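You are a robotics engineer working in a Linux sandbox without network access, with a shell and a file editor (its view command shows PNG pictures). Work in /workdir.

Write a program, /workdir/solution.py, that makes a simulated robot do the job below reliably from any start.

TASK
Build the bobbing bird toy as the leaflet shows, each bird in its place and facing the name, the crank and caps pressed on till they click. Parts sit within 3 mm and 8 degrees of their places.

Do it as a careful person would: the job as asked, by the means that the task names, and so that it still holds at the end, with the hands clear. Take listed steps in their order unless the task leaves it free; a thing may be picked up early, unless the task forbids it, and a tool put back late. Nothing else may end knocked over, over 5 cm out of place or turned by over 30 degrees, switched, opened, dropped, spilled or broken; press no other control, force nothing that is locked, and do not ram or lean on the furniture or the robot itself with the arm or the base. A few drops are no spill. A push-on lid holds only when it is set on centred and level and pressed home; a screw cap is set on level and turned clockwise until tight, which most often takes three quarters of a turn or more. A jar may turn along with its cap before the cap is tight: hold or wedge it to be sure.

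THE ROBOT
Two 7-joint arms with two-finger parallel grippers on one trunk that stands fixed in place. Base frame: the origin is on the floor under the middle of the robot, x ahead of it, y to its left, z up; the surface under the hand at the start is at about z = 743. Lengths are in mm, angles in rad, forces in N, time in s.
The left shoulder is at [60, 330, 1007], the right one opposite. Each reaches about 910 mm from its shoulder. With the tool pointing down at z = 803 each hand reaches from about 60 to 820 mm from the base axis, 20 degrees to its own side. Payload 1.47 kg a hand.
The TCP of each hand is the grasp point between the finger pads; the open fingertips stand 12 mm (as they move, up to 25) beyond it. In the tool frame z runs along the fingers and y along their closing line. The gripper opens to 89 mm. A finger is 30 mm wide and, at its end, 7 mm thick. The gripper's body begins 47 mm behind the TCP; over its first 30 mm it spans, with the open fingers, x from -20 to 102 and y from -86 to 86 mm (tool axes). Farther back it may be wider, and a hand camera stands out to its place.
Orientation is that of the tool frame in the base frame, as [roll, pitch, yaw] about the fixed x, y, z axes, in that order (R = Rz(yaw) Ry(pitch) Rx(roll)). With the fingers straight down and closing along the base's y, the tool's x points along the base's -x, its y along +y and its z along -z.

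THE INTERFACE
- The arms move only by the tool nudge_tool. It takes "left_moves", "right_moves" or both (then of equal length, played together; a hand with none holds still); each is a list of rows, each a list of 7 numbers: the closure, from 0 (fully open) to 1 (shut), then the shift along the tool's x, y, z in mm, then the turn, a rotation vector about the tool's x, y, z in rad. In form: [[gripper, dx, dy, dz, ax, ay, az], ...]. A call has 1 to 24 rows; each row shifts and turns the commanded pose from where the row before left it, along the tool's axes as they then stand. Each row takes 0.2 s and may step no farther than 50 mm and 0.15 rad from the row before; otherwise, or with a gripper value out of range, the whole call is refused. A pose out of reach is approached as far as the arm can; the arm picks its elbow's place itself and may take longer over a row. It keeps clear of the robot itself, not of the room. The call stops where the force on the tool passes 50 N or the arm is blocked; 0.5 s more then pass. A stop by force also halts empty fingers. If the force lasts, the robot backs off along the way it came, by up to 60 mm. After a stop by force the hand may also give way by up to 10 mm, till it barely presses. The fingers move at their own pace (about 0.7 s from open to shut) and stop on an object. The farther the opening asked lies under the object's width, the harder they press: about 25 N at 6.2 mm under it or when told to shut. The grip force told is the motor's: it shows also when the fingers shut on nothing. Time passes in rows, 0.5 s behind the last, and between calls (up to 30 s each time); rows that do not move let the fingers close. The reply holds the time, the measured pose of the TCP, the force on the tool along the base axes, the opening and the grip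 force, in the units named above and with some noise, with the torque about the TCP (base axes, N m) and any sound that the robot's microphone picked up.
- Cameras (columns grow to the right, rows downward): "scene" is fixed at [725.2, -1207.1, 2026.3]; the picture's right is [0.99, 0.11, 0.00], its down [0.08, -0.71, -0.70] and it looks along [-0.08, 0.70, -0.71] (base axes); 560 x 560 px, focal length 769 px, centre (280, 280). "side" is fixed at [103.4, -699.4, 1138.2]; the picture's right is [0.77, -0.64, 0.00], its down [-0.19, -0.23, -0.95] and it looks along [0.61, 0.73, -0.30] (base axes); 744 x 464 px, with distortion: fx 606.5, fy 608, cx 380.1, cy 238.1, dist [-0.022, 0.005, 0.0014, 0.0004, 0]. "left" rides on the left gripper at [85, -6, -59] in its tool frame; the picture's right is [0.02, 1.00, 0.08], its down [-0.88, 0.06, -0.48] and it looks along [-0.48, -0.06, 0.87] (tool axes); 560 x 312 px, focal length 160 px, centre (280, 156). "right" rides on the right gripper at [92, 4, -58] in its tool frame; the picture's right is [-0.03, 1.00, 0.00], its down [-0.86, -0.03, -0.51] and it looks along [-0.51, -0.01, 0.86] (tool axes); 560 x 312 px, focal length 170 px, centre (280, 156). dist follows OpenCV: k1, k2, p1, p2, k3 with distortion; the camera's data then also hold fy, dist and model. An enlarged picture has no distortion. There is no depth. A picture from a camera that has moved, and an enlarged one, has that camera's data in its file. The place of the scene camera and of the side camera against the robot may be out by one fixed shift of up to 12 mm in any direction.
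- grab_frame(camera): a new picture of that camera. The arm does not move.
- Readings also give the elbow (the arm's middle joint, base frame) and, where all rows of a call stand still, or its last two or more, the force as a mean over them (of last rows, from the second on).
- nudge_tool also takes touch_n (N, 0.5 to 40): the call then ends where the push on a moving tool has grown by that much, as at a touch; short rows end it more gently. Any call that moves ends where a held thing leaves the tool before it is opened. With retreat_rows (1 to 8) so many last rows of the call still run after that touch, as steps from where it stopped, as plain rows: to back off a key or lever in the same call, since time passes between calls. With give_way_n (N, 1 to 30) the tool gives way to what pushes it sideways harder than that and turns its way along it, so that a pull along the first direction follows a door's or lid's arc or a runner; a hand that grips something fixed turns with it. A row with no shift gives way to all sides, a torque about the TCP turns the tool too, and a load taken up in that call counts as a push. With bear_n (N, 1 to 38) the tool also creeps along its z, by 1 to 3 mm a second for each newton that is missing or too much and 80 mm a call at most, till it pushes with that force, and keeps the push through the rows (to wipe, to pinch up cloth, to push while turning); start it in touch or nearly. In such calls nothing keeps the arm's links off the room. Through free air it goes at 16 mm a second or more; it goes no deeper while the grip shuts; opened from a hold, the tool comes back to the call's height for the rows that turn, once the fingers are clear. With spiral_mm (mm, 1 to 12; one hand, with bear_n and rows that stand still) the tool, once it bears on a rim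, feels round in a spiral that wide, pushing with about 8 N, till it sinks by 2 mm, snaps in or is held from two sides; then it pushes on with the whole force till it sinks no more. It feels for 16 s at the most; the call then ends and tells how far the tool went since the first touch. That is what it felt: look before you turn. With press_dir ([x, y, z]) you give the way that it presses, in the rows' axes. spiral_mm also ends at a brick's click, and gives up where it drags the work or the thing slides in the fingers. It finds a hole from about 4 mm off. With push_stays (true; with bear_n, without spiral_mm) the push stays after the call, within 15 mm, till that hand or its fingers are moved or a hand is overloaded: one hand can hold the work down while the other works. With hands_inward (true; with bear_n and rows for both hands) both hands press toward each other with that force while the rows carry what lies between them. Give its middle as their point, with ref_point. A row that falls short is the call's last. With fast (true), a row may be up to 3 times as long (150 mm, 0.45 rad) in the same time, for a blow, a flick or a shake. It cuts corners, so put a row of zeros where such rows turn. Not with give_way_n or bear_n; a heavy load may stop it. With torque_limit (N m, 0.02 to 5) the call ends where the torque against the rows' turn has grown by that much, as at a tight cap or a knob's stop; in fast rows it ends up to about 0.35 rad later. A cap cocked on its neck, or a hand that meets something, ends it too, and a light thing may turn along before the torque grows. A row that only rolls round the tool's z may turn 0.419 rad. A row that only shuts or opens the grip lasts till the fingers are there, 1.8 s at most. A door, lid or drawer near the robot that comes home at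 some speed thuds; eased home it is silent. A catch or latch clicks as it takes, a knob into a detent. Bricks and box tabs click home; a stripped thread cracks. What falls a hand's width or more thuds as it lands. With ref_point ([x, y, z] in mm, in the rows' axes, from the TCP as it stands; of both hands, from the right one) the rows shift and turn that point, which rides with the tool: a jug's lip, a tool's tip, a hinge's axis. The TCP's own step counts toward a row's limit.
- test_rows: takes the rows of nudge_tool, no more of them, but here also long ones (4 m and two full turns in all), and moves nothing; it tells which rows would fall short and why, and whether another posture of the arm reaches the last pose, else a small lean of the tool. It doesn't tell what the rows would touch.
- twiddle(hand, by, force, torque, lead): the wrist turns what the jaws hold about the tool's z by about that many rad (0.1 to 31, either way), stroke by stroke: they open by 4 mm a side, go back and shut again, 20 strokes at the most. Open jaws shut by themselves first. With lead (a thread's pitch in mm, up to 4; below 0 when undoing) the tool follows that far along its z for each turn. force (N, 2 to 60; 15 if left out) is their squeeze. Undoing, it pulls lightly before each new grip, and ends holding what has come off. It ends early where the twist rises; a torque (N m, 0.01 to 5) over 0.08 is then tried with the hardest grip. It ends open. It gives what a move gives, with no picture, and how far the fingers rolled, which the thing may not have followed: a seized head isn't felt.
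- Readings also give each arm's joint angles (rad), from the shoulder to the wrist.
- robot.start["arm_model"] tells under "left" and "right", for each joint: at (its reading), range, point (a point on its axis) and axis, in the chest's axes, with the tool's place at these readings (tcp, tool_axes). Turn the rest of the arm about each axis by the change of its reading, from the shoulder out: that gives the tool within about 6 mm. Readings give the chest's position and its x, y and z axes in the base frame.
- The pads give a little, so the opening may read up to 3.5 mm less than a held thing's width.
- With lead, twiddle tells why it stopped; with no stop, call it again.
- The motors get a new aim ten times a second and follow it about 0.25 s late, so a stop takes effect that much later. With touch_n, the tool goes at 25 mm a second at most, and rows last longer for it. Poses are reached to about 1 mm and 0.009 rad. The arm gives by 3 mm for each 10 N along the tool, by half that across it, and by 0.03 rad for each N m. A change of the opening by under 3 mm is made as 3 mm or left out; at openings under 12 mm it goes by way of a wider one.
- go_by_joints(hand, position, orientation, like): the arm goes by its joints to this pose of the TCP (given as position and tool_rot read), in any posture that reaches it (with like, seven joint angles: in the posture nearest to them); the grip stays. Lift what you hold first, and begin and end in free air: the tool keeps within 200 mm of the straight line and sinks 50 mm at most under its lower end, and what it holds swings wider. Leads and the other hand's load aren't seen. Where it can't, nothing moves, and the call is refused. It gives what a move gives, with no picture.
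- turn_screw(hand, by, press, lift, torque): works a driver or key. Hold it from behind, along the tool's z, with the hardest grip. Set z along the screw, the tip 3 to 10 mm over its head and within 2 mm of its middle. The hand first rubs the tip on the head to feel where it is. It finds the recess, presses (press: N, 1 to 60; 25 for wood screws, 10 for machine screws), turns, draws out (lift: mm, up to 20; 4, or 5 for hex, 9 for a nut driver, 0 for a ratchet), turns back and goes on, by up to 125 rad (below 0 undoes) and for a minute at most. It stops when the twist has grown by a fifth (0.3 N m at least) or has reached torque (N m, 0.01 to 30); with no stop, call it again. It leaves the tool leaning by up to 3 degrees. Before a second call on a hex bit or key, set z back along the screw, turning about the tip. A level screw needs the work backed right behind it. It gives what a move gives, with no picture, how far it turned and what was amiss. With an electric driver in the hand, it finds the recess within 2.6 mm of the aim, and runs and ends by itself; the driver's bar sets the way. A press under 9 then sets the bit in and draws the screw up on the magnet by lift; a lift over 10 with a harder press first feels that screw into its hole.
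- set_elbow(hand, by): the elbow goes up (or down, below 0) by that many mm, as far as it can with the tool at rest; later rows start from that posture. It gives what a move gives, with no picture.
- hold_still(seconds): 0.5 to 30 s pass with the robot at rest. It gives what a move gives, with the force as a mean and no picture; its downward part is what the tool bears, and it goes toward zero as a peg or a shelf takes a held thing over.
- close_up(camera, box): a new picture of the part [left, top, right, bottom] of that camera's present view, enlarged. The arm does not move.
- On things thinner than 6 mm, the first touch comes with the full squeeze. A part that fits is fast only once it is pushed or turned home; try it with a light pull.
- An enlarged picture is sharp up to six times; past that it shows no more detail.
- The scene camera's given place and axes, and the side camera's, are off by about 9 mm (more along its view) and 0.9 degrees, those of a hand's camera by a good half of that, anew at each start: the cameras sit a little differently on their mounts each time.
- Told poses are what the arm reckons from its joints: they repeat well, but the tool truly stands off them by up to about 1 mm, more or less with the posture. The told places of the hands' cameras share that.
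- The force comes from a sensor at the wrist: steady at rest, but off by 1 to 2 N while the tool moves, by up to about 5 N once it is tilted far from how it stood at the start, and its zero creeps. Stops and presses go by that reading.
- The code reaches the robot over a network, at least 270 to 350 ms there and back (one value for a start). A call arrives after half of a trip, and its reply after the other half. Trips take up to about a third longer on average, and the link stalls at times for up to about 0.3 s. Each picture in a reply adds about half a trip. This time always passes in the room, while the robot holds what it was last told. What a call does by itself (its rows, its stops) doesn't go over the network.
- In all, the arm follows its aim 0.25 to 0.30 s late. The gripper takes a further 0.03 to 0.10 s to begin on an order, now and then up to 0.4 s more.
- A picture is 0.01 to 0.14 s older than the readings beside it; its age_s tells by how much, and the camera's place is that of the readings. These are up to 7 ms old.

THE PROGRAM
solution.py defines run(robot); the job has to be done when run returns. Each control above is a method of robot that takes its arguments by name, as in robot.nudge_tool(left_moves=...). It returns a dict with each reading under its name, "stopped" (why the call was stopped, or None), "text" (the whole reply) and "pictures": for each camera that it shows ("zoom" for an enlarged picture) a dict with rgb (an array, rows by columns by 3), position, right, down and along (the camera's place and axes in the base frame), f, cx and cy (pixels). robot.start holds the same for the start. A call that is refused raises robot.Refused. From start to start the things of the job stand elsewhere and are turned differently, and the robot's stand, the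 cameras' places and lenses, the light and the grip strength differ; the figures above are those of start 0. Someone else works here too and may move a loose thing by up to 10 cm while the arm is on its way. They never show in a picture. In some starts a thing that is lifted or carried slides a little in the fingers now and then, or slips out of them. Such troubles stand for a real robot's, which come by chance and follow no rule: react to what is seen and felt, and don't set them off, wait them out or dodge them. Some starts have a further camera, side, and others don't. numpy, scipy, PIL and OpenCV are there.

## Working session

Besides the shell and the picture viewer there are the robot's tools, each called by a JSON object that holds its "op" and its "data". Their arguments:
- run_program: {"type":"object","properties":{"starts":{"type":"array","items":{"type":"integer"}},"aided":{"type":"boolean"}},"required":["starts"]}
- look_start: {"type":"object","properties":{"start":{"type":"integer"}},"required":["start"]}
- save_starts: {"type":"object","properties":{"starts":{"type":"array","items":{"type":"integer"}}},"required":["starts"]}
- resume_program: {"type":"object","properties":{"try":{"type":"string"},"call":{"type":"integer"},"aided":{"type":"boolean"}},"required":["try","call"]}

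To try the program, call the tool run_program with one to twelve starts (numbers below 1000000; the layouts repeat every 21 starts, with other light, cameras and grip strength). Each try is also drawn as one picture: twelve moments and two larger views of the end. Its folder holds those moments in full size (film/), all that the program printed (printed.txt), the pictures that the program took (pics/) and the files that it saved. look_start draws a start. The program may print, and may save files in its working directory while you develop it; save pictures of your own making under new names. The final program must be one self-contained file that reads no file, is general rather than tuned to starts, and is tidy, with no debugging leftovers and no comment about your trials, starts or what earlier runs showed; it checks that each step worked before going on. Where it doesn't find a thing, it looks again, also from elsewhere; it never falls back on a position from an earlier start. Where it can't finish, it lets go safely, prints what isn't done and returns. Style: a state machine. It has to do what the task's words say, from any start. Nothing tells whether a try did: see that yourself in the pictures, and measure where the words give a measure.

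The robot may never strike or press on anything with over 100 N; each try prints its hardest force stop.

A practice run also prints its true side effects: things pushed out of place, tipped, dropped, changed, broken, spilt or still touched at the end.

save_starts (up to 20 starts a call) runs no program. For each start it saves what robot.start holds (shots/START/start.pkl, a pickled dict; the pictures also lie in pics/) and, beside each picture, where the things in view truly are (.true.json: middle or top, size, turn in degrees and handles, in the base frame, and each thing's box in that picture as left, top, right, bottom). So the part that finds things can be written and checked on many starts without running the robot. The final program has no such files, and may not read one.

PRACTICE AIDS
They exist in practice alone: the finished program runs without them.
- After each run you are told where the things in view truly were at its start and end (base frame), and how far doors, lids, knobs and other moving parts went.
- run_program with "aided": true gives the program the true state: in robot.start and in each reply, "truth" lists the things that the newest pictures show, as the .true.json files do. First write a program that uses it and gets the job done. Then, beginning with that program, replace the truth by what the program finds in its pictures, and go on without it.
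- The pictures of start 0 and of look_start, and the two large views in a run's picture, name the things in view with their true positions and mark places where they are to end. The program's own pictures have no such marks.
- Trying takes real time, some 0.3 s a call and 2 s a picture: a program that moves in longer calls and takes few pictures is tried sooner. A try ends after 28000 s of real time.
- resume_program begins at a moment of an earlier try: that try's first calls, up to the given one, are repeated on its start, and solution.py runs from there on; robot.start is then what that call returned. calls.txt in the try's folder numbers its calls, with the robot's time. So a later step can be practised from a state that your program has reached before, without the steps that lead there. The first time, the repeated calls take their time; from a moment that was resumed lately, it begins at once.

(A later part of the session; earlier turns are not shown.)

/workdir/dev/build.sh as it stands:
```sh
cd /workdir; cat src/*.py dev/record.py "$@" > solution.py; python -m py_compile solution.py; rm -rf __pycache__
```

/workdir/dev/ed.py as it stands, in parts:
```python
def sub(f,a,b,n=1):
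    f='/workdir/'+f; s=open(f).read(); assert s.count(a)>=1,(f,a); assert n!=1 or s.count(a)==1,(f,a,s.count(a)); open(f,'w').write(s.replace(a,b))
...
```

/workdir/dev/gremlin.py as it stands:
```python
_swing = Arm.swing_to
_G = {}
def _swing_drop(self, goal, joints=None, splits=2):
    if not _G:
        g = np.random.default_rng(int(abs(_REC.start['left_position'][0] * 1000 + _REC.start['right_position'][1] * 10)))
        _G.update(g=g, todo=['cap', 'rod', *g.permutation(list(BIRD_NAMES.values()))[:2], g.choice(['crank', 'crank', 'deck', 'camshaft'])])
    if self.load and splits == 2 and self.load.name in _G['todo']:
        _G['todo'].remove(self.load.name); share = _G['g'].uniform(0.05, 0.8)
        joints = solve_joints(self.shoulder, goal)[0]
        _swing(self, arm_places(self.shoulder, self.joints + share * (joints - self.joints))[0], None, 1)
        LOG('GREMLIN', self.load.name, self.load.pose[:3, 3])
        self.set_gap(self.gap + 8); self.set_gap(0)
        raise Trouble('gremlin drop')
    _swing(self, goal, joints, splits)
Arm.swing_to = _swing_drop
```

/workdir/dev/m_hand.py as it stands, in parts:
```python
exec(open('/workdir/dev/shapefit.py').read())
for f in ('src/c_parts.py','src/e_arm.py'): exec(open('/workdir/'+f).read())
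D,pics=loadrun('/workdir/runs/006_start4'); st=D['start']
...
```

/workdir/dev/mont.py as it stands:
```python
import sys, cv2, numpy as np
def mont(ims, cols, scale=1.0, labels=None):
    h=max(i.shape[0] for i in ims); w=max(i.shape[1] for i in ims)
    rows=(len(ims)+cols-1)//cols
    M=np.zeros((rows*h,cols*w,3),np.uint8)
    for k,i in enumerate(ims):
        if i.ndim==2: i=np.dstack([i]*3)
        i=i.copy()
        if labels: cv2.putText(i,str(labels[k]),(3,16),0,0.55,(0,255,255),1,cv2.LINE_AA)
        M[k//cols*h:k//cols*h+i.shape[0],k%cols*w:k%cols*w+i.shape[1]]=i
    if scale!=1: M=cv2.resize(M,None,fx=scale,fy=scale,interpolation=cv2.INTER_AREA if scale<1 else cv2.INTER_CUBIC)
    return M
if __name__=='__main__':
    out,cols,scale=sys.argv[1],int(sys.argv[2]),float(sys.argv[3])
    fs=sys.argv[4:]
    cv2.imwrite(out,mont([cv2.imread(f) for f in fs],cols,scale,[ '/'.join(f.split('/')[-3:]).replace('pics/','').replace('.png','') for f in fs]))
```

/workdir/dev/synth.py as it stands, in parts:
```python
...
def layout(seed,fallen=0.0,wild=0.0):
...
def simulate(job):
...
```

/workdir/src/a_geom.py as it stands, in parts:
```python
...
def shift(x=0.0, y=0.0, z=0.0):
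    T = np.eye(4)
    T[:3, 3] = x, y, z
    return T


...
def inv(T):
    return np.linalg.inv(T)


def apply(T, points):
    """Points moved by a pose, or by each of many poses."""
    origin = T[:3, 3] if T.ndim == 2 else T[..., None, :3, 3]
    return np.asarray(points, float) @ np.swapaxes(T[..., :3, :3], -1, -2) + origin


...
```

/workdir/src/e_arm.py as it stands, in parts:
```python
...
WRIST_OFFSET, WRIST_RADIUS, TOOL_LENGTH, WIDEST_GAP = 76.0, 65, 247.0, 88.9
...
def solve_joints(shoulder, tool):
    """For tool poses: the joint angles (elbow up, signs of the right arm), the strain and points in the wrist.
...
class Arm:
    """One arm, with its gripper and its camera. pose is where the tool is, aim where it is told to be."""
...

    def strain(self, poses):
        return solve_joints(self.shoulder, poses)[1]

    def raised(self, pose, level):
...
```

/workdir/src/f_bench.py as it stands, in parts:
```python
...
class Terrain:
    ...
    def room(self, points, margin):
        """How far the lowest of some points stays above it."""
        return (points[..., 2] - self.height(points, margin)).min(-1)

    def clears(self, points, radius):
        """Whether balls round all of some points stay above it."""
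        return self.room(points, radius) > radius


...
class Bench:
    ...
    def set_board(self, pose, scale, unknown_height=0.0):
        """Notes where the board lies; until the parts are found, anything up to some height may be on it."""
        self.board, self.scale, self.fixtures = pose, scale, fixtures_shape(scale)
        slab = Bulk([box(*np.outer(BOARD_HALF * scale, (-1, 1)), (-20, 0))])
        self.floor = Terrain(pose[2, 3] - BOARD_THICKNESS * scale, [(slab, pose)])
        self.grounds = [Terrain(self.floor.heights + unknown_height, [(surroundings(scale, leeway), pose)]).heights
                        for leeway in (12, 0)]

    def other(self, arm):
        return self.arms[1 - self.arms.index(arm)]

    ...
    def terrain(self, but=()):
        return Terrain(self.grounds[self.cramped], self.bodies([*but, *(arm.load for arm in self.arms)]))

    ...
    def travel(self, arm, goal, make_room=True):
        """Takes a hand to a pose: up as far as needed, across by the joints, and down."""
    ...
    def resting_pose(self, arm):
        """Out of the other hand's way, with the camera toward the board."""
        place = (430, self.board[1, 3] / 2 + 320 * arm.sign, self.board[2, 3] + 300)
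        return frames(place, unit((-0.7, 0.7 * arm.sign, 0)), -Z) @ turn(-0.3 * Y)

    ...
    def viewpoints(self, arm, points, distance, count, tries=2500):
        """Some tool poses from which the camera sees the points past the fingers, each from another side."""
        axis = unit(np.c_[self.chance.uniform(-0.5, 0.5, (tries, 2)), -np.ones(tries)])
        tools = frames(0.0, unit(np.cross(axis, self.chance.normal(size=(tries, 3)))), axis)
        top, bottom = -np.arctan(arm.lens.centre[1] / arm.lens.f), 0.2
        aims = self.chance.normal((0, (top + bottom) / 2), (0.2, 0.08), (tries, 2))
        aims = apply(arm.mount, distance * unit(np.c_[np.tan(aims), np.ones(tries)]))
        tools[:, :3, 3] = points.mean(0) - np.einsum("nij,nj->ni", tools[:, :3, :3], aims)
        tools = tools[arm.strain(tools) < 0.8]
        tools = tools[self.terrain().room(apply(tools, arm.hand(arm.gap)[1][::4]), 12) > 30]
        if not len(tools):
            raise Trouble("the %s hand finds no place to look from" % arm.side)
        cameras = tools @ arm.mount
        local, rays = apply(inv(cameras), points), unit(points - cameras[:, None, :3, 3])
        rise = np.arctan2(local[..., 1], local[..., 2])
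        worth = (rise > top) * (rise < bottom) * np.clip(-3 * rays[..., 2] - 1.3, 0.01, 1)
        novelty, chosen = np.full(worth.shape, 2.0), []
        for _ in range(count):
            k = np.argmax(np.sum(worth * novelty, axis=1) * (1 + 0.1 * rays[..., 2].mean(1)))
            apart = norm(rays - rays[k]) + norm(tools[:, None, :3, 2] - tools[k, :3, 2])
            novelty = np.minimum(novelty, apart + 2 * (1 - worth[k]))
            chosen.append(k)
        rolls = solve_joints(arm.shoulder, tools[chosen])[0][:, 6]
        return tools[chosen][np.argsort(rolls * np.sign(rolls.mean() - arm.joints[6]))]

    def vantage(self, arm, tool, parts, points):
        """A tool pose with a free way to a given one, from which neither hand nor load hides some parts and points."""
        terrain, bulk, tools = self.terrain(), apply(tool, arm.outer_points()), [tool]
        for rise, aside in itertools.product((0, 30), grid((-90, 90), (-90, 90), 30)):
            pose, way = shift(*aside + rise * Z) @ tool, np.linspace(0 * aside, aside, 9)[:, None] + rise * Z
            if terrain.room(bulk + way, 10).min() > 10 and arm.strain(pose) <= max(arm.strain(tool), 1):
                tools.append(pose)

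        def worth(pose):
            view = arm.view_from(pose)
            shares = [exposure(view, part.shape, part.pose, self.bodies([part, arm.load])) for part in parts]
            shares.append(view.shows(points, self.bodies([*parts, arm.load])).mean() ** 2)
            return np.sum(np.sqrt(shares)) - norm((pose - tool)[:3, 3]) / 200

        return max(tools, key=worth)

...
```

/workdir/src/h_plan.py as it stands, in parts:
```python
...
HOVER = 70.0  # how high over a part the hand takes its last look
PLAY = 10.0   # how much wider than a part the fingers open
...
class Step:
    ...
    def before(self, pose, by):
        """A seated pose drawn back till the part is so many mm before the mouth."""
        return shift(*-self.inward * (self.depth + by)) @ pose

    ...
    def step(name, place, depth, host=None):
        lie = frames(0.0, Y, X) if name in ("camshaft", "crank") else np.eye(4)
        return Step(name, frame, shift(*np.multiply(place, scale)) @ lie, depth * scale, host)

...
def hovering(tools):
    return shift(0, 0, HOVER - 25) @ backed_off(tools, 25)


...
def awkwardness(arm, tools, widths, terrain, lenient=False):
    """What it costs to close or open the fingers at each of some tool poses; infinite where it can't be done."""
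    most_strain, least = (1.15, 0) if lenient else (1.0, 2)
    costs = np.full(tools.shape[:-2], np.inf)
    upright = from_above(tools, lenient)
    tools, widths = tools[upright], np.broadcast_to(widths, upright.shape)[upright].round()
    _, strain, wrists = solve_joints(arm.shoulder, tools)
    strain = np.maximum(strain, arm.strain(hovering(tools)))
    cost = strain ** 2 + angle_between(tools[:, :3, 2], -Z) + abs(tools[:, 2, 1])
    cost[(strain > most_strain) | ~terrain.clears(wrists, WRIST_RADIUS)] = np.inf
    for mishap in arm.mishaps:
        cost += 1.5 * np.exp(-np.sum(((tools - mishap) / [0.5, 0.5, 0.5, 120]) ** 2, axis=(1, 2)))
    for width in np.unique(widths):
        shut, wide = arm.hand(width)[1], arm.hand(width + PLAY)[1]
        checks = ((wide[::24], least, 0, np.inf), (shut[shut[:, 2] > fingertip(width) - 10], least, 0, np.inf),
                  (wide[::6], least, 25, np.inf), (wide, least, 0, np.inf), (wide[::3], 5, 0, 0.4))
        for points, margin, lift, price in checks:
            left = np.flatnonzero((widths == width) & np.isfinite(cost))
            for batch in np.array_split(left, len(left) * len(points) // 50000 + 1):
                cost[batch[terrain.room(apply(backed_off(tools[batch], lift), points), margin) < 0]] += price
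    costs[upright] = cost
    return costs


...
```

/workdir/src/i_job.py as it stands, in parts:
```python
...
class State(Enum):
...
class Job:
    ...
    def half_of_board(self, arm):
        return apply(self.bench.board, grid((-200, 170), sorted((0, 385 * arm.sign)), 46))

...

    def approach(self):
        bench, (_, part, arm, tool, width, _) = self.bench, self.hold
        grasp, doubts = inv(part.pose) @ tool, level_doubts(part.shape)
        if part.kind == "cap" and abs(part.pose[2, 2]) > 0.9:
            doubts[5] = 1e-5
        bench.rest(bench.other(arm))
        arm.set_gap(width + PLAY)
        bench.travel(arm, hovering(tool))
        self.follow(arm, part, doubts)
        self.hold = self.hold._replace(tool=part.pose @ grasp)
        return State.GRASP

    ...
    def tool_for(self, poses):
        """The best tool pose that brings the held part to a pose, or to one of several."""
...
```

```bash
cd /workdir && cat > /tmp/e1.py <<'E'
exec(open('/workdir/dev/ed.py').read())
sub('src/e_arm.py','''    def strain(self, poses):
        return solve_joints(self.shoulder, poses)[1]
''','''    def strain(self, poses, terrain=None):
        """How awkward tool poses are for the arm; infinite where its wrist would meet a terrain."""
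        _, strain, wrists = solve_joints(self.shoulder, poses)
        return np.where(terrain.clears(wrists, WRIST_RADIUS), strain, np.inf) if terrain else strain
''')
sub('src/h_plan.py','''    _, strain, wrists = solve_joints(arm.shoulder, tools)
    strain = np.maximum(strain, arm.strain(hovering(tools)))
''','''    strain = np.maximum(arm.strain(tools, terrain), arm.strain(hovering(tools)))
''')
sub('src/h_plan.py',"cost[(strain > most_strain) | ~terrain.clears(wrists, WRIST_RADIUS)] = np.inf","cost[strain > most_strain] = np.inf")
sub('src/f_bench.py','''        tools = tools[arm.strain(tools) < 0.8]
        tools = tools[self.terrain().room(''','''        terrain = self.terrain()
        tools = tools[arm.strain(tools, terrain) < 0.8]
        tools = tools[terrain.room(''')
sub('src/f_bench.py',"and arm.strain(pose) <= max(arm.strain(tool), 1):","and arm.strain(pose, terrain) <= max(arm.strain(tool), 1):")
E
python /tmp/e1.py; cat > /tmp/t7.py <<'E'
# dry run of all travels (no physics): does travel ever find no way?
import sys; a0,a1=map(int,sys.argv[1:3]); fw=float(sys.argv[3]); sys.argv=['x']
__name__='m'; exec(open('/workdir/dev/synth.py').read())
stats=Counter()
def put(a,p): a.pose=a.aim=p; a.joints=solve_joints(a.shoulder,p)[0]
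def move_to(self,*g,**k):
    if self.strain(g[-1])>1.2: stats['strained']+=1; print('  strained',self.strain(g[-1]).round(2),g[-1][:3,3],solve_joints(self.shoulder,g[-1])[0])
    put(self,g[-1])
def swing_to(self,g):
    stats['swing']+=1; move_to(self,g)
Arm.move_to=move_to; Arm.swing_to=swing_to
for seed in range(a0,a1):
    job=layout(seed,fw,fw); b=job.bench; parts=b.parts
    for a in b.arms: put(a,b.resting_pose(a))
    def go(a,p,tag):
        try: b.travel(a,p)
        except Trouble as e: print(seed,tag,e,a.pose[:3,3],p[:3,3]); stats['noway']+=1; put(a,p)
    b.parts=[]; b.set_board(b.board,b.scale,115)
    for a in b.arms:
        for p in [*b.viewpoints(a,apply(job.frame.pose,job.frame.shape.corners),235,5),*b.viewpoints(a,job.half_of_board(a),390,3),b.resting_pose(a)]: go(a,p,'view')
    b.parts=parts; b.set_board(b.board,b.scale)
    plan=job.plan
    def plan2():
        st=plan()
        if st==State.APPROACH:
            _,part,a,tool,w,sd=job.hold; go(b.other(a),b.resting_pose(b.other(a)),'rest'); a.gap=w+PLAY; go(a,hovering(tool),'approach')
            if part is not job.frame:
                a.gap=w; a.load=part; part.in_hand=inv(tool)@part.pose
                t=job.tool_for(job.step.seat if sd is None else sd)
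                go(a,shift(0,0,HOVER)@t if sd is not None else shift(0,0,50*(part.kind=='crank'))@job.step.before(t,20),'carry '+part.name)
                a.load=None; put(a,hovering(t)); a.gap=w+PLAY
        return st
    job.plan=plan2
    ok,o=simulate(job); print(seed,ok,o,flush=True)
print(stats)
E
export OMP_NUM_THREADS=1; (timeout 560 python /tmp/t7.py 200 230 0 > /tmp/x/sA.txt 2>&1 &) ; timeout 560 python /tmp/t7.py 300 330 0.5 > /tmp/x/sB.txt 2>&1; cut -c1-250 /tmp/x/sA.txt /tmp/x/sB.txt
```

```text
200 True  cam cra dec cap cap rod rod rod gre whi red
201 True  cam cra dec cap cap rod rod rod whi gre *red red
202 True  cam cra dec cap cap rod rod rod gre whi red
203 True  cam *cra cra dec cap *cap cap rod rod rod gre red whi
204 True  cam cra dec cap cap rod rod rod gre whi red
205 True  *cam cam *cra cra dec cap *cap cap rod rod rod whi red gre
206 True  cam cra dec cap *cap cap rod rod rod gre whi red
207 True  cam cra dec cap cap rod rod rod *whi whi red gre
208 True  cam cra dec cap cap rod rod rod gre red whi
209 True  *cam *cam cam cra dec cap cap rod rod rod whi gre red
210 True  cam cra dec cap *cap cap rod rod rod gre red whi
211 True  cam cra dec cap cap rod rod rod red whi gre
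212 True  cam cra dec cap cap rod rod rod red whi gre
213 True  cam cra dec cap *cap cap rod rod rod gre red whi
214 True  cam cra dec cap cap rod rod rod whi red gre
215 True  cam cra dec cap cap rod rod rod whi gre red
216 True  cam *cra cra dec cap cap rod rod rod gre red whi
217 True  *cam cam *gre cra dec cap cap rod rod rod red gre whi
218 True  *cam cam cra dec cap cap rod rod rod gre whi red
219 True  *cam cam *cra cra dec cap cap rod rod rod whi red gre
220 True  *cam cam cra dec cap cap rod rod rod whi gre red
221 True  cam cra dec cap cap rod rod rod red gre whi
222 True  cam cra dec cap cap rod rod rod whi red *gre gre
223 True  cam cra dec cap cap rod rod rod red whi gre
224 True  cam cra dec cap cap rod rod rod red whi gre
225 True  *cam cam cra dec cap cap rod rod rod whi red gre
300 True  cam cra *dec/v dec *capv cap *cap *capv cap rod rod rod whi *gre gre *red red
301 True  cam *cra cra dec *capv cap *cap *capv cap rod rod rod whi red gre
302 True  cam *cra cra dec cap cap rod rod *rod rod *gre gre red whi
303 True  cam cra dec *cap *capv cap *capv cap rod rod rod red *gre gre *whi whi
304 True  *cam cam cra dec cap *cap cap rod rod rod *whi whi *gre gre red
305 True  cam cra dec cap *cap cap rod rod rod *whi whi red *gre gre
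306 True  cam cra dec *cap cap *red(16s) *cap cap rod rod rod whi *red red gre
307 True  *cam *cam cam *red cra dec *cap cap *capv *cap cap rod rod *rod rod *gre gre red *whi whi
308 True  cam *gre cra *dec/v dec cap cap rod rod rod *whi whi *red red gre
309 True  *cam *cam *cam cam *dec/v cra dec cap *cap cap rod rod rod gre red whi
310 True  cam *cra cra *dec/v dec cap cap rod rod *rod rod whi *red red *gre gre
```

```bash
cd /workdir && pgrep -fa "t7.py|synth" ; sh dev/build.sh dev/gremlin.py
```

```text
(no output)
```

{"op": "run_program", "data": {"starts": [33,32,37,39,40,41,47,70]}}

```text
start 33: the program ran to its end; ended at 1175 s after 604 calls; force stops 0; side effects: none; picture: runs/016_start33/film.png
truly, at the start (base frame, mm): toy frame middle [653.0, 11.0, 811.0], turned 91.0 degrees; camshaft middle [761.0, -79.0, 786.0], turned -178.0 degrees; guide deck middle [528.0, 97.0, 770.0], turned 71.0 degrees; push rod middle [735.0, 211.0, 791.0], turned 6.0 degrees; whittled bird middle [634.0, -395.0, 786.0], turned -56.0 degrees; push rod middle [737.0, 163.0, 791.0], turned 6.0 degrees; whittled bird middle [770.0, -374.0, 786.0], turned 126.0 degrees; push rod middle [739.0, 114.0, 791.0], turned 97.0 degrees; whittled bird middle [682.0, -318.0, 786.0], turned 44.0 degrees; acorn cap middle [688.0, 203.0, 771.0], turned -170.0 degrees; acorn cap middle [820.0, 7.0, 771.0], turned 59.0 degrees; crank disc middle [611.0, -291.0, 781.0], turned 2.0 degrees
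truly, at the end (base frame, mm): toy frame middle [577.0, 13.0, 811.0], turned 91.0 degrees; camshaft middle [577.0, 17.0, 807.0], turned -160.0 degrees; guide deck middle [576.0, 14.0, 841.0], turned 91.0 degrees; push rod middle [577.0, -35.0, 854.0], turned 1.0 degrees; whittled bird middle [574.0, -35.0, 897.0], turned 91.0 degrees; push rod middle [576.0, 63.0, 850.0], turned -90.0 degrees; whittled bird middle [572.0, 14.0, 892.0], turned 91.0 degrees; push rod middle [576.0, 14.0, 849.0], turned 91.0 degrees; whittled bird middle [574.0, 63.0, 892.0], turned 89.0 degrees; acorn cap middle [559.0, -70.0, 859.0], turned -41.0 degrees; acorn cap middle [555.0, 96.0, 859.0], turned 50.0 degrees; crank disc middle [575.0, 122.0, 806.0], turned -179.0 degrees; duster middle [619.0, -535.0, 769.0], its own corners [[707.0, -536.0, 750.0], [595.0, -599.0, 750.0], [621.0, -486.0, 750.0], [683.0, -520.0, 788.0]], 18% lying open
camshaft: gremlin drop
cap: gremlin drop
cap: no hand can take it from where it lies to its place
rod: gremlin drop
red bird: gremlin drop
green bird: gremlin drop
The toy is built.
sim 1175 s, real 1414 s, cpu 156 s, calls 604, peak 284 MB

start 32: the program ran to its end; ended at 1069 s after 546 calls; force stops 0; side effects: none; picture: runs/016_start32/film.png
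truly, at the start (base frame, mm): toy frame middle [610.0, -123.0, 803.0], turned 74.0 degrees; camshaft middle [733.0, -48.0, 777.0], turned 3.0 degrees; guide deck middle [509.0, 143.0, 762.0], turned 40.0 degrees; push rod middle [701.0, 243.0, 783.0], turned -173.0 degrees; whittled bird middle [772.0, -348.0, 778.0], turned 151.0 degrees; push rod middle [704.0, 194.0, 783.0], turned 7.0 degrees; whittled bird middle [778.0, -285.0, 778.0], turned -85.0 degrees; push rod middle [707.0, 145.0, 783.0], turned -173.0 degrees; whittled bird middle [735.0, -209.0, 778.0], turned -121.0 degrees; acorn cap middle [700.0, 328.0, 750.0], turned -141.0 degrees; acorn cap middle [658.0, 90.0, 763.0], turned 175.0 degrees; crank disc middle [588.0, -263.0, 773.0], turned 3.0 degrees; bobbing bird toy project board middle [645.0, -50.0, 760.0], turned -87.0 degrees
truly, at the end (base frame, mm): toy frame middle [611.0, -123.0, 803.0], turned 75.0 degrees; camshaft middle [612.0, -120.0, 799.0], turned -15.0 degrees; guide deck middle [612.0, -123.0, 833.0], turned 75.0 degrees; push rod middle [599.0, -170.0, 846.0], turned -105.0 degrees; whittled bird middle [599.0, -170.0, 889.0], turned 75.0 degrees; push rod middle [625.0, -76.0, 841.0], turned 75.0 degrees; whittled bird middle [609.0, -122.0, 885.0], turned 75.0 degrees; push rod middle [611.0, -123.0, 842.0], turned -105.0 degrees; whittled bird middle [624.0, -76.0, 884.0], turned 75.0 degrees; acorn cap middle [614.0, -38.0, 851.0], turned 104.0 degrees; acorn cap middle [570.0, -198.0, 851.0], turned -176.0 degrees; crank disc middle [639.0, -18.0, 798.0], turned 167.0 degrees; duster middle [594.0, -496.0, 761.0], its own corners [[681.0, -494.0, 742.0], [572.0, -561.0, 742.0], [593.0, -447.0, 742.0], [657.0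, -479.0, 779.0]], 17% lying open
crank: gremlin drop
cap: gremlin drop
rod: gremlin drop
rod: the left hand was stopped: stopped (left hand): the held thing left the tool; the commanded pose is now the measured one
white bird: gremlin drop
green bird: gremlin drop
The toy is built.
sim 1068 s, real 1395 s, cpu 161 s, calls 546, peak 288 MB

start 37: the program ran to its end; ended at 984 s after 506 calls; force stops 0; side effects: none; picture: runs/016_start37/film.png
truly, at the start (base frame, mm): toy frame middle [617.0, 52.0, 794.0], turned -90.0 degrees; camshaft middle [732.0, 29.0, 768.0], turned 176.0 degrees; guide deck middle [488.0, 229.0, 751.0], turned -14.0 degrees; push rod middle [738.0, 328.0, 773.0], turned -179.0 degrees; whittled bird middle [688.0, -102.0, 768.0], turned 49.0 degrees; push rod middle [735.0, 278.0, 773.0], turned -10.0 degrees; whittled bird middle [638.0, -279.0, 768.0], turned -82.0 degrees; push rod middle [731.0, 229.0, 773.0], turned -91.0 degrees; whittled bird middle [704.0, -187.0, 768.0], turned -158.0 degrees; acorn cap middle [611.0, 315.0, 753.0], turned -170.0 degrees; acorn cap middle [804.0, 134.0, 753.0], turned -2.0 degrees; crank disc middle [556.0, -169.0, 763.0], turned -4.0 degrees
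truly, at the end (base frame, mm): toy frame middle [617.0, 53.0, 794.0], turned -89.0 degrees; camshaft middle [617.0, 50.0, 790.0], turned 1.0 degrees; guide deck middle [617.0, 54.0, 824.0], turned -89.0 degrees; push rod middle [616.0, 104.0, 838.0], turned 91.0 degrees; whittled bird middle [618.0, 103.0, 882.0], turned -89.0 degrees; push rod middle [617.0, 53.0, 833.0], turned -179.0 degrees; whittled bird middle [621.0, 54.0, 876.0], turned -88.0 degrees; push rod middle [617.0, 4.0, 834.0], turned -179.0 degrees; whittled bird middle [619.0, 4.0, 878.0], turned -89.0 degrees; acorn cap middle [636.0, 139.0, 843.0], turned 173.0 degrees; acorn cap middle [638.0, -31.0, 843.0], turned -16.0 degrees; crank disc middle [618.0, -57.0, 789.0], turned 1.0 degrees; duster middle [534.0, -396.0, 750.0], its own corners [[620.0, -405.0, 732.0], [503.0, -458.0, 732.0], [539.0, -348.0, 732.0], [599.0, -387.0, 767.0]], 17% lying open; yellow plug middle [330.0, -589.0, 738.0], turned -33.0 degrees; yellow plug middle [373.0, -619.0, 738.0], turned -45.0 degrees
crank: gremlin drop
deck: the frame isn't where it should be
cap: gremlin drop
rod: gremlin drop
white bird: gremlin drop
green bird: gremlin drop
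The toy is built.
sim 984 s, real 1258 s, cpu 127 s, calls 506, peak 299 MB

start 39: the program ran to its end; ended at 834 s after 444 calls; force stops 0; side effects: none; picture: runs/016_start39/film.png
truly, at the start (base frame, mm): toy frame middle [586.0, -23.0, 803.0], turned -90.0 degrees; camshaft middle [729.0, -29.0, 779.0], turned -176.0 degrees; guide deck middle [430.0, 162.0, 760.0], turned -149.0 degrees; push rod middle [674.0, 253.0, 784.0], turned -179.0 degrees; whittled bird middle [684.0, -269.0, 779.0], turned 93.0 degrees; push rod middle [699.0, 206.0, 784.0], turned 99.0 degrees; whittled bird middle [772.0, -231.0, 779.0], turned -3.0 degrees; push rod middle [702.0, 159.0, 784.0], turned 6.0 degrees; whittled bird middle [780.0, -335.0, 779.0], turned 89.0 degrees; acorn cap middle [716.0, 301.0, 765.0], turned 151.0 degrees; acorn cap middle [607.0, -158.0, 765.0], turned -133.0 degrees; crank disc middle [593.0, -256.0, 774.0], turned -7.0 degrees; bobbing bird toy project board middle [644.0, -31.0, 762.0], turned -86.0 degrees
truly, at the end (base frame, mm): toy frame middle [586.0, -24.0, 803.0], turned -90.0 degrees; camshaft middle [587.0, -27.0, 800.0], turned -180.0 degrees; guide deck middle [587.0, -24.0, 832.0], turned -90.0 degrees; push rod middle [586.0, 23.0, 845.0], turned -180.0 degrees; whittled bird middle [587.0, 23.0, 887.0], turned -89.0 degrees; push rod middle [587.0, -24.0, 841.0], turned 90.0 degrees; whittled bird middle [590.0, -24.0, 883.0], turned -90.0 degrees; push rod middle [587.0, -71.0, 841.0], turned 0.0 degrees; whittled bird middle [588.0, -71.0, 883.0], turned -90.0 degrees; acorn cap middle [605.0, 57.0, 850.0], turned 106.0 degrees; acorn cap middle [606.0, -105.0, 850.0], turned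 -121.0 degrees; crank disc middle [587.0, -129.0, 799.0], turned 180.0 degrees; duster middle [597.0, -478.0, 763.0], its own corners [[684.0, -474.0, 745.0], [576.0, -543.0, 745.0], [596.0, -429.0, 745.0], [660.0, -460.0, 782.0]], 18% lying open
deck: gremlin drop
cap: gremlin drop
rod: gremlin drop
red bird: gremlin drop
white bird: it can't be put there as it now sits in the fingers
white bird: gremlin drop
The toy is built.
sim 834 s, real 1068 s, cpu 114 s, calls 444, peak 299 MB

start 40: the program ran to its end; ended at 966 s after 514 calls; force stops 0; side effects: none; picture: runs/016_start40/film.png
truly, at the start (base frame, mm): toy frame middle [564.0, -26.0, 789.0], turned -107.0 degrees; camshaft middle [707.0, -32.0, 765.0], turned 0.0 degrees; guide deck middle [489.0, 162.0, 751.0], turned 82.0 degrees; push rod middle [691.0, 248.0, 770.0], turned -178.0 degrees; whittled bird middle [759.0, -175.0, 765.0], turned -73.0 degrees; push rod middle [691.0, 201.0, 770.0], turned 90.0 degrees; whittled bird middle [749.0, -282.0, 765.0], turned 136.0 degrees; push rod middle [692.0, 154.0, 770.0], turned -88.0 degrees; whittled bird middle [607.0, -310.0, 765.0], turned 129.0 degrees; acorn cap middle [731.0, 271.0, 751.0], turned -138.0 degrees; acorn cap middle [753.0, 133.0, 751.0], turned -136.0 degrees; crank disc middle [558.0, -231.0, 761.0], turned 1.0 degrees
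truly, at the end (base frame, mm): toy frame middle [563.0, -27.0, 789.0], turned -107.0 degrees; camshaft middle [562.0, -30.0, 786.0], turned -17.0 degrees; guide deck middle [563.0, -27.0, 818.0], turned -107.0 degrees; push rod middle [564.0, -27.0, 827.0], turned 163.0 degrees; whittled bird middle [582.0, 16.0, 872.0], turned -107.0 degrees; push rod middle [549.0, -72.0, 827.0], turned 73.0 degrees; whittled bird middle [568.0, -28.0, 867.0], turned -107.0 degrees; push rod middle [578.0, 17.0, 831.0], turned -107.0 degrees; whittled bird middle [552.0, -72.0, 868.0], turned -107.0 degrees; acorn cap middle [604.0, 44.0, 836.0], turned -159.0 degrees; acorn cap middle [558.0, -108.0, 836.0], turned -164.0 degrees; crank disc middle [532.0, -126.0, 785.0], turned -17.0 degrees; duster middle [549.0, -472.0, 750.0], its own corners [[636.0, -474.0, 731.0], [524.0, -536.0, 731.0], [551.0, -424.0, 731.0], [613.0, -458.0, 769.0]], 18% lying open
crank: gremlin drop
cap: gremlin drop
rod: gremlin drop
red bird: gremlin drop
red bird: the fingers met something on their way down
red bird: the fingers met something on their way down
green bird: gremlin drop
The toy is built.
sim 966 s, real 1246 s, cpu 148 s, calls 514, peak 293 MB

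start 41: the program ran to its end; ended at 1227 s after 648 calls; force stops 0; side effects: none; picture: runs/016_start41/film.png
truly, at the start (base frame, mm): toy frame middle [554.0, 150.0, 800.0], turned 108.0 degrees; camshaft middle [691.0, 37.0, 777.0], turned -180.0 degrees; guide deck middle [428.0, 63.0, 758.0], turned -106.0 degrees; push rod middle [675.0, 314.0, 781.0], turned 178.0 degrees; whittled bird middle [579.0, -246.0, 777.0], turned 139.0 degrees; push rod middle [675.0, 268.0, 781.0], turned 174.0 degrees; whittled bird middle [590.0, -114.0, 777.0], turned -4.0 degrees; push rod middle [648.0, 229.0, 781.0], turned -176.0 degrees; whittled bird middle [751.0, -244.0, 777.0], turned -40.0 degrees; acorn cap middle [704.0, 361.0, 763.0], turned -114.0 degrees; acorn cap middle [713.0, 143.0, 763.0], turned 19.0 degrees; crank disc middle [542.0, -159.0, 772.0], turned 1.0 degrees; bobbing bird toy project board middle [607.0, 40.0, 760.0], turned -90.0 degrees
truly, at the end (base frame, mm): toy frame middle [550.0, 154.0, 800.0], turned 107.0 degrees; camshaft middle [549.0, 157.0, 797.0], turned 17.0 degrees; guide deck middle [551.0, 154.0, 829.0], turned 107.0 degrees; push rod middle [550.0, 154.0, 838.0], turned -163.0 degrees; whittled bird middle [564.0, 110.0, 882.0], turned 107.0 degrees; push rod middle [564.0, 110.0, 842.0], turned 17.0 degrees; whittled bird middle [548.0, 153.0, 878.0], turned 108.0 degrees; push rod middle [538.0, 199.0, 837.0], turned 107.0 degrees; whittled bird middle [537.0, 199.0, 878.0], turned 107.0 degrees; acorn cap middle [510.0, 224.0, 846.0], turned -148.0 degrees; acorn cap middle [555.0, 73.0, 846.0], turned -51.0 degrees; crank disc middle [521.0, 253.0, 796.0], turned -163.0 degrees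; duster middle [544.0, -406.0, 762.0], its own corners [[631.0, -406.0, 743.0], [520.0, -470.0, 743.0], [545.0, -357.0, 743.0], [607.0, -390.0, 780.0]], 18% lying open; yellow lead middle [305.0, -560.0, 746.0]; yellow plug middle [396.0, -596.0, 749.0], turned -128.0 degrees
camshaft: the left hand was stopped: stopped in row 9 (left hand): the held thing left the tool; the commanded pose is now the measured one
camshaft: the left hand was stopped: stopped in row 1 (left hand): the held thing left the tool; the commanded pose is now the measured one
camshaft: the camshaft isn't where it should be
crank: gremlin drop
cap: gremlin drop
rod: gremlin drop
white bird: gremlin drop
green bird: gremlin drop
green bird: the frame isn't where it should be
The toy is built.
sim 1226 s, real 1470 s, cpu 176 s, calls 648, peak 286 MB

start 47: the program ran to its end; ended at 954 s after 521 calls; force stops 0; side effects: none; picture: runs/016_start47/film.png
truly, at the start (base frame, mm): toy frame middle [588.0, -88.0, 802.0], turned -97.0 degrees; camshaft middle [721.0, -81.0, 776.0], turned 179.0 degrees; guide deck middle [482.0, 144.0, 760.0], turned -78.0 degrees; push rod middle [691.0, 223.0, 781.0], turned -164.0 degrees; whittled bird middle [769.0, -318.0, 776.0], turned -164.0 degrees; push rod middle [711.0, 168.0, 781.0], turned 95.0 degrees; whittled bird middle [651.0, -382.0, 776.0], turned -42.0 degrees; push rod middle [710.0, 118.0, 781.0], turned 89.0 degrees; whittled bird middle [653.0, -265.0, 776.0], turned 54.0 degrees; acorn cap middle [650.0, 226.0, 761.0], turned -28.0 degrees; acorn cap middle [785.0, -11.0, 761.0], turned 157.0 degrees; crank disc middle [555.0, -287.0, 771.0], turned -1.0 degrees; bobbing bird toy project board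 middle [631.0, -75.0, 758.0], turned -91.0 degrees; duster middle [544.0, -515.0, 759.0], its own corners [[631.0, -520.0, 740.0], [517.0, -579.0, 740.0], [547.0, -467.0, 740.0], [609.0, -504.0, 776.0]], 18% lying open
truly, at the end (base frame, mm): toy frame middle [582.0, -94.0, 802.0], turned -96.0 degrees; camshaft middle [582.0, -98.0, 798.0], turned -6.0 degrees; guide deck middle [583.0, -94.0, 832.0], turned -96.0 degrees; push rod middle [587.0, -45.0, 846.0], turned 174.0 degrees; whittled bird middle [588.0, -44.0, 890.0], turned -96.0 degrees; push rod middle [577.0, -143.0, 841.0], turned 84.0 degrees; whittled bird middle [586.0, -95.0, 885.0], turned -96.0 degrees; push rod middle [583.0, -94.0, 841.0], turned 84.0 degrees; whittled bird middle [578.0, -143.0, 885.0], turned -96.0 degrees; acorn cap middle [611.0, -12.0, 851.0], turned -27.0 degrees; acorn cap middle [593.0, -181.0, 851.0], turned 161.0 degrees; crank disc middle [571.0, -204.0, 797.0], turned -6.0 degrees; duster middle [544.0, -515.0, 759.0], its own corners [[631.0, -520.0, 740.0], [517.0, -579.0, 740.0], [547.0, -467.0, 740.0], [609.0, -504.0, 776.0]], 18% lying open
camshaft: gremlin drop
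cap: gremlin drop
rod: gremlin drop
white bird: gremlin drop
white bird: the right hand was stopped: stopped in row 5 (right hand): the held thing left the tool; the commanded pose is now the measured one
white bird: the white bird isn't where it should be
green bird: gremlin drop
The toy is built.
sim 953 s, real 1258 s, cpu 125 s, calls 521, peak 288 MB

start 70: the program ran to its end; ended at 752 s after 441 calls; force stops 0; side effects: none; picture: runs/016_start70/film.png
truly, at the start (base frame, mm): toy frame middle [646.0, 24.0, 805.0], turned -91.0 degrees; camshaft middle [788.0, 65.0, 776.0], turned 39.0 degrees; guide deck middle [545.0, 260.0, 765.0], turned -95.0 degrees; push rod middle [727.0, 324.0, 785.0], turned 166.0 degrees; whittled bird middle [814.0, -171.0, 780.0], turned -108.0 degrees; push rod middle [752.0, 285.0, 785.0], turned 95.0 degrees; whittled bird middle [718.0, -112.0, 780.0], turned 24.0 degrees; push rod middle [756.0, 235.0, 785.0], turned 95.0 degrees; whittled bird middle [699.0, -245.0, 780.0], turned 162.0 degrees; acorn cap middle [717.0, 413.0, 753.0], turned 179.0 degrees; acorn cap middle [811.0, 263.0, 765.0], turned 143.0 degrees; crank disc middle [647.0, -179.0, 775.0], turned 5.0 degrees; yellow plug middle [508.0, -634.0, 751.0], turned -85.0 degrees; yellow lead middle [420.0, -668.0, 747.0]; yellow plug middle [513.0, -687.0, 751.0], turned -85.0 degrees; duster middle [660.0, -409.0, 763.0], its own corners [[747.0, -405.0, 744.0], [639.0, -475.0, 744.0], [657.0, -361.0, 744.0], [722.0, -390.0, 782.0]], 17% lying open
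truly, at the end (base frame, mm): toy frame middle [646.0, 23.0, 805.0], turned -91.0 degrees; camshaft middle [646.0, 19.0, 802.0], turned 0.0 degrees; guide deck middle [646.0, 23.0, 835.0], turned -91.0 degrees; push rod middle [727.0, 324.0, 785.0], turned 166.0 degrees; whittled bird middle [814.0, -171.0, 780.0], turned -108.0 degrees; push rod middle [752.0, 285.0, 785.0], turned 95.0 degrees; whittled bird middle [718.0, -112.0, 780.0], turned 24.0 degrees; push rod middle [756.0, 235.0, 785.0], turned 95.0 degrees; whittled bird middle [699.0, -245.0, 780.0], turned 162.0 degrees; acorn cap middle [667.0, 107.0, 854.0], turned 162.0 degrees; acorn cap middle [667.0, -21.0, 781.0], turned -74.0 degrees; crank disc middle [644.0, -87.0, 801.0], turned 28.0 degrees; duster middle [660.0, -409.0, 763.0], its own corners [[747.0, -405.0, 744.0], [639.0, -475.0, 744.0], [657.0, -361.0, 744.0], [722.0, -390.0, 782.0]], 17% lying open
crank: gremlin drop
cap: gremlin drop
cap: the left hand was stopped: stopped (left hand): the held thing left the tool; the commanded pose is now the measured one
cap: no hand can take it from where it lies to its place
cap: no hand can take it from where it lies to its place
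cap: no hand can take it from where it lies to its place
cap: no hand can take it from where it lies to its place
cap: no hand can take it from where it lies to its place
cap: no hand can take it from where it lies to its place
cap: no hand can take it from where it lies to its place
cap: no hand can take it from where it lies to its place
Not done: cap, rod, rod, rod, red bird, white bird, green bird
sim 752 s, real 962 s, cpu 146 s, calls 441, peak 299 MB
```

```bash
cd /workdir && f(){ grep -B$3 -A$4 "TROUBLE $2" runs/$1/log.txt | cut -c1-170 | sed 's/  */ /g; s/\[ /[/g; s/ \]/]/g'; echo; }; f 016_start37 "the frame" 7 0; f 015_start33 "the frame" 7 0; f 016_start41 "the frame" 7 0; f 016_start39 "it can" 7 0;  f 015_start36 "it can" 5 0; f 016_start40 "the fingers met" 8 0
```

```text
[184] short deck -0.04 [0.27 -0.13 -0.04] MISS 0 1.5 left F [0.3 -0.3 2.5]
[184] seated deck 0 [0.27 -0.13 -0.04]
[184] == RELEASE
 [185] 380s nudge l [616.5, 50.4, 840.8] F[0.9, -1.4, -1.2] gap 56.1 
 [186] 382s nudge l [616.5, 50.4, 840.6] F[-0.3, -0.5, -0.6] gap 66.9 
 [187] 384s nudge l [615.7, 51.3, 912.1] F[-0.4, -0.6, -0.2] gap 66.9 
[188] refit frame 0.55 [-0.37 0.61 0.35] [-0.05 -0.01 0.21]
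[188] TROUBLE the frame isn't where it should be

[309] == CARRY
[309] vantage [30. 60. 0.]
 [310] 646s nudge l [527.6, 101.2, 897.1] F[-0.2, 0.7, -1.1] gap 54.8 
 [311] 648s go_by l [683.5, 77.5, 904.3] F[-0.2, 0.6, -1.0] gap 54.8 
[311] == LINE_UP
[312] in hand deck 0.91 0.53 [0.19 0.15 -0.17] [-0.1 -0.2 0.2] 
[313] refit frame 0.5 [-0.13 -0.44 -0.1] [-0.03 -0.01 0.08]
[313] TROUBLE the frame isn't where it should be

[618] short green bird -0.62 [0.52 0.33 -0.62] MISS 0 1.5 right F [-0.1 0.8 3.7]
[618] seated green bird 0 [0.52 0.33 -0.62]
[618] == RELEASE
 [619] 1184s nudge r [542.3, 179.0, 895.7] F[-0.3, 0.4, 2.6] gap 69.6 
 [620] 1185s nudge r [542.1, 179.0, 895.0] F[-0.1, 0.7, -0.1] gap 79.5 
 [621] 1187s nudge r [541.4, 179.0, 964.8] F[-0.4, 0.7, -0.5] gap 79.5 
[622] refit frame 0.53 [-0.76 -0.7 0.41] [0.02 -0.04 -0.88]
[622] TROUBLE the frame isn't where it should be

[348] == GRASP
 [349] 649s nudge r [767.4, -234.2, 802.1] F[-0.6, -0.1, 0.3] gap 31.5 {'touch_n': 5} 
[349] grasp [-0.07 -0.25 -0.29]
 [350] 651s nudge r [767.3, -234.0, 802.1] F[-0.4, -0.1, 0.4] gap 22.5 
 [351] 653s nudge r [767.3, -234.2, 872.6] F[-0.8, -0.1, -0.1] gap 22.5 
[352] in hand white bird 0.7 0.19 [-11.68 0.82 17.95] [-0.41 -33.65 -1.73] SLID
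[352] == CARRY
[352] TROUBLE it can't be put there as it now sits in the fingers

[404] grasp [-0.33 -0.95 -0.61]
 [405] 803s nudge r [773.9, -354.4, 789.2] F[0.3, 0.4, 0.3] gap 22.1 
 [406] 805s nudge r [773.4, -353.6, 858.0] F[0.3, 0.2, 0.0] gap 22.1 
[407] in hand red bird 0.71 -0.22 [-17.54 -0.92 14.49] [1.85 -28.72 2.09] SLID
[407] == CARRY
[407] TROUBLE it can't be put there as it now sits in the fingers

[367] hold red bird 11.95 False right [0.94 0.21 0.26 0.16 0.39 -0.91 742.44 -129.33 776.56] [0.71 -0.71 0. 514.83 225.69 753.78]
[367] == APPROACH
 [368] 700s nudge r [730.9, -129.6, 1027.3] F[-0.5, -0.2, 0.7] gap 29.5 
 [369] 702s go_by r [736.0, -130.6, 845.5] F[-1.3, 0.1, 0.4] gap 29.5 
[370] refit red bird 0.94 [-0.08 0.37 -0.] [0. 0. 0.21]
[370] == GRASP
 [371] 706s nudge r [738.5, -130.2, 791.4] F[-1.3, -0.2, 0.8] gap 29.5 {'touch_n': 5} {'stopped': 'stopped in row 14 (right hand): the force on the tool changed by as mu
[371] grasp [-4.89 -0.01 14.57]
[371] TROUBLE the fingers met something on their way down
--
[383] hold red bird 12.06 False right [-0.95 -0.22 -0.21 0.16 0.23 -0.96 743.21 -125.62 774.53] [-0. -1. 0. 530.77 234.18 753.78]
[383] == APPROACH
 [384] 728s nudge r [650.1, -70.8, 997.8] F[-0.3, -0.3, 0.6] gap 30.0 
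 [385] 730s go_by r [737.4, -127.1, 844.2] F[-0.8, -0.2, 0.7] gap 30.0 
[386] refit red bird 0.95 [-0.64 1.29 0.] [0. -0. 0.57]
[386] == GRASP
 [387] 734s nudge r [739.0, -125.3, 793.9] F[-0.9, -0.2, 1.4] gap 29.5 {'touch_n': 5} {'stopped': 'stopped in row 13 (right hand): the force on the tool changed by as mu
[387] grasp [3.59 0.8 19.34]
[387] TROUBLE the fingers met something on their way down
```

```bash
cd /workdir && python dev/mont.py /tmp/x/m.png 3 0.6 runs/016_start37/s188_*.jpg runs/015_start33/s313_*.jpg runs/016_start41/s622_*.jpg runs/016_start39/s352_*.jpg runs/015_start36/s407_*.jpg runs/016_start40/s386_*.jpg runs/016_start39/s348_*.jpg runs/015_start36/s403_*.jpg runs/016_start40/s370_*.jpg
```

```text
(no output)
```

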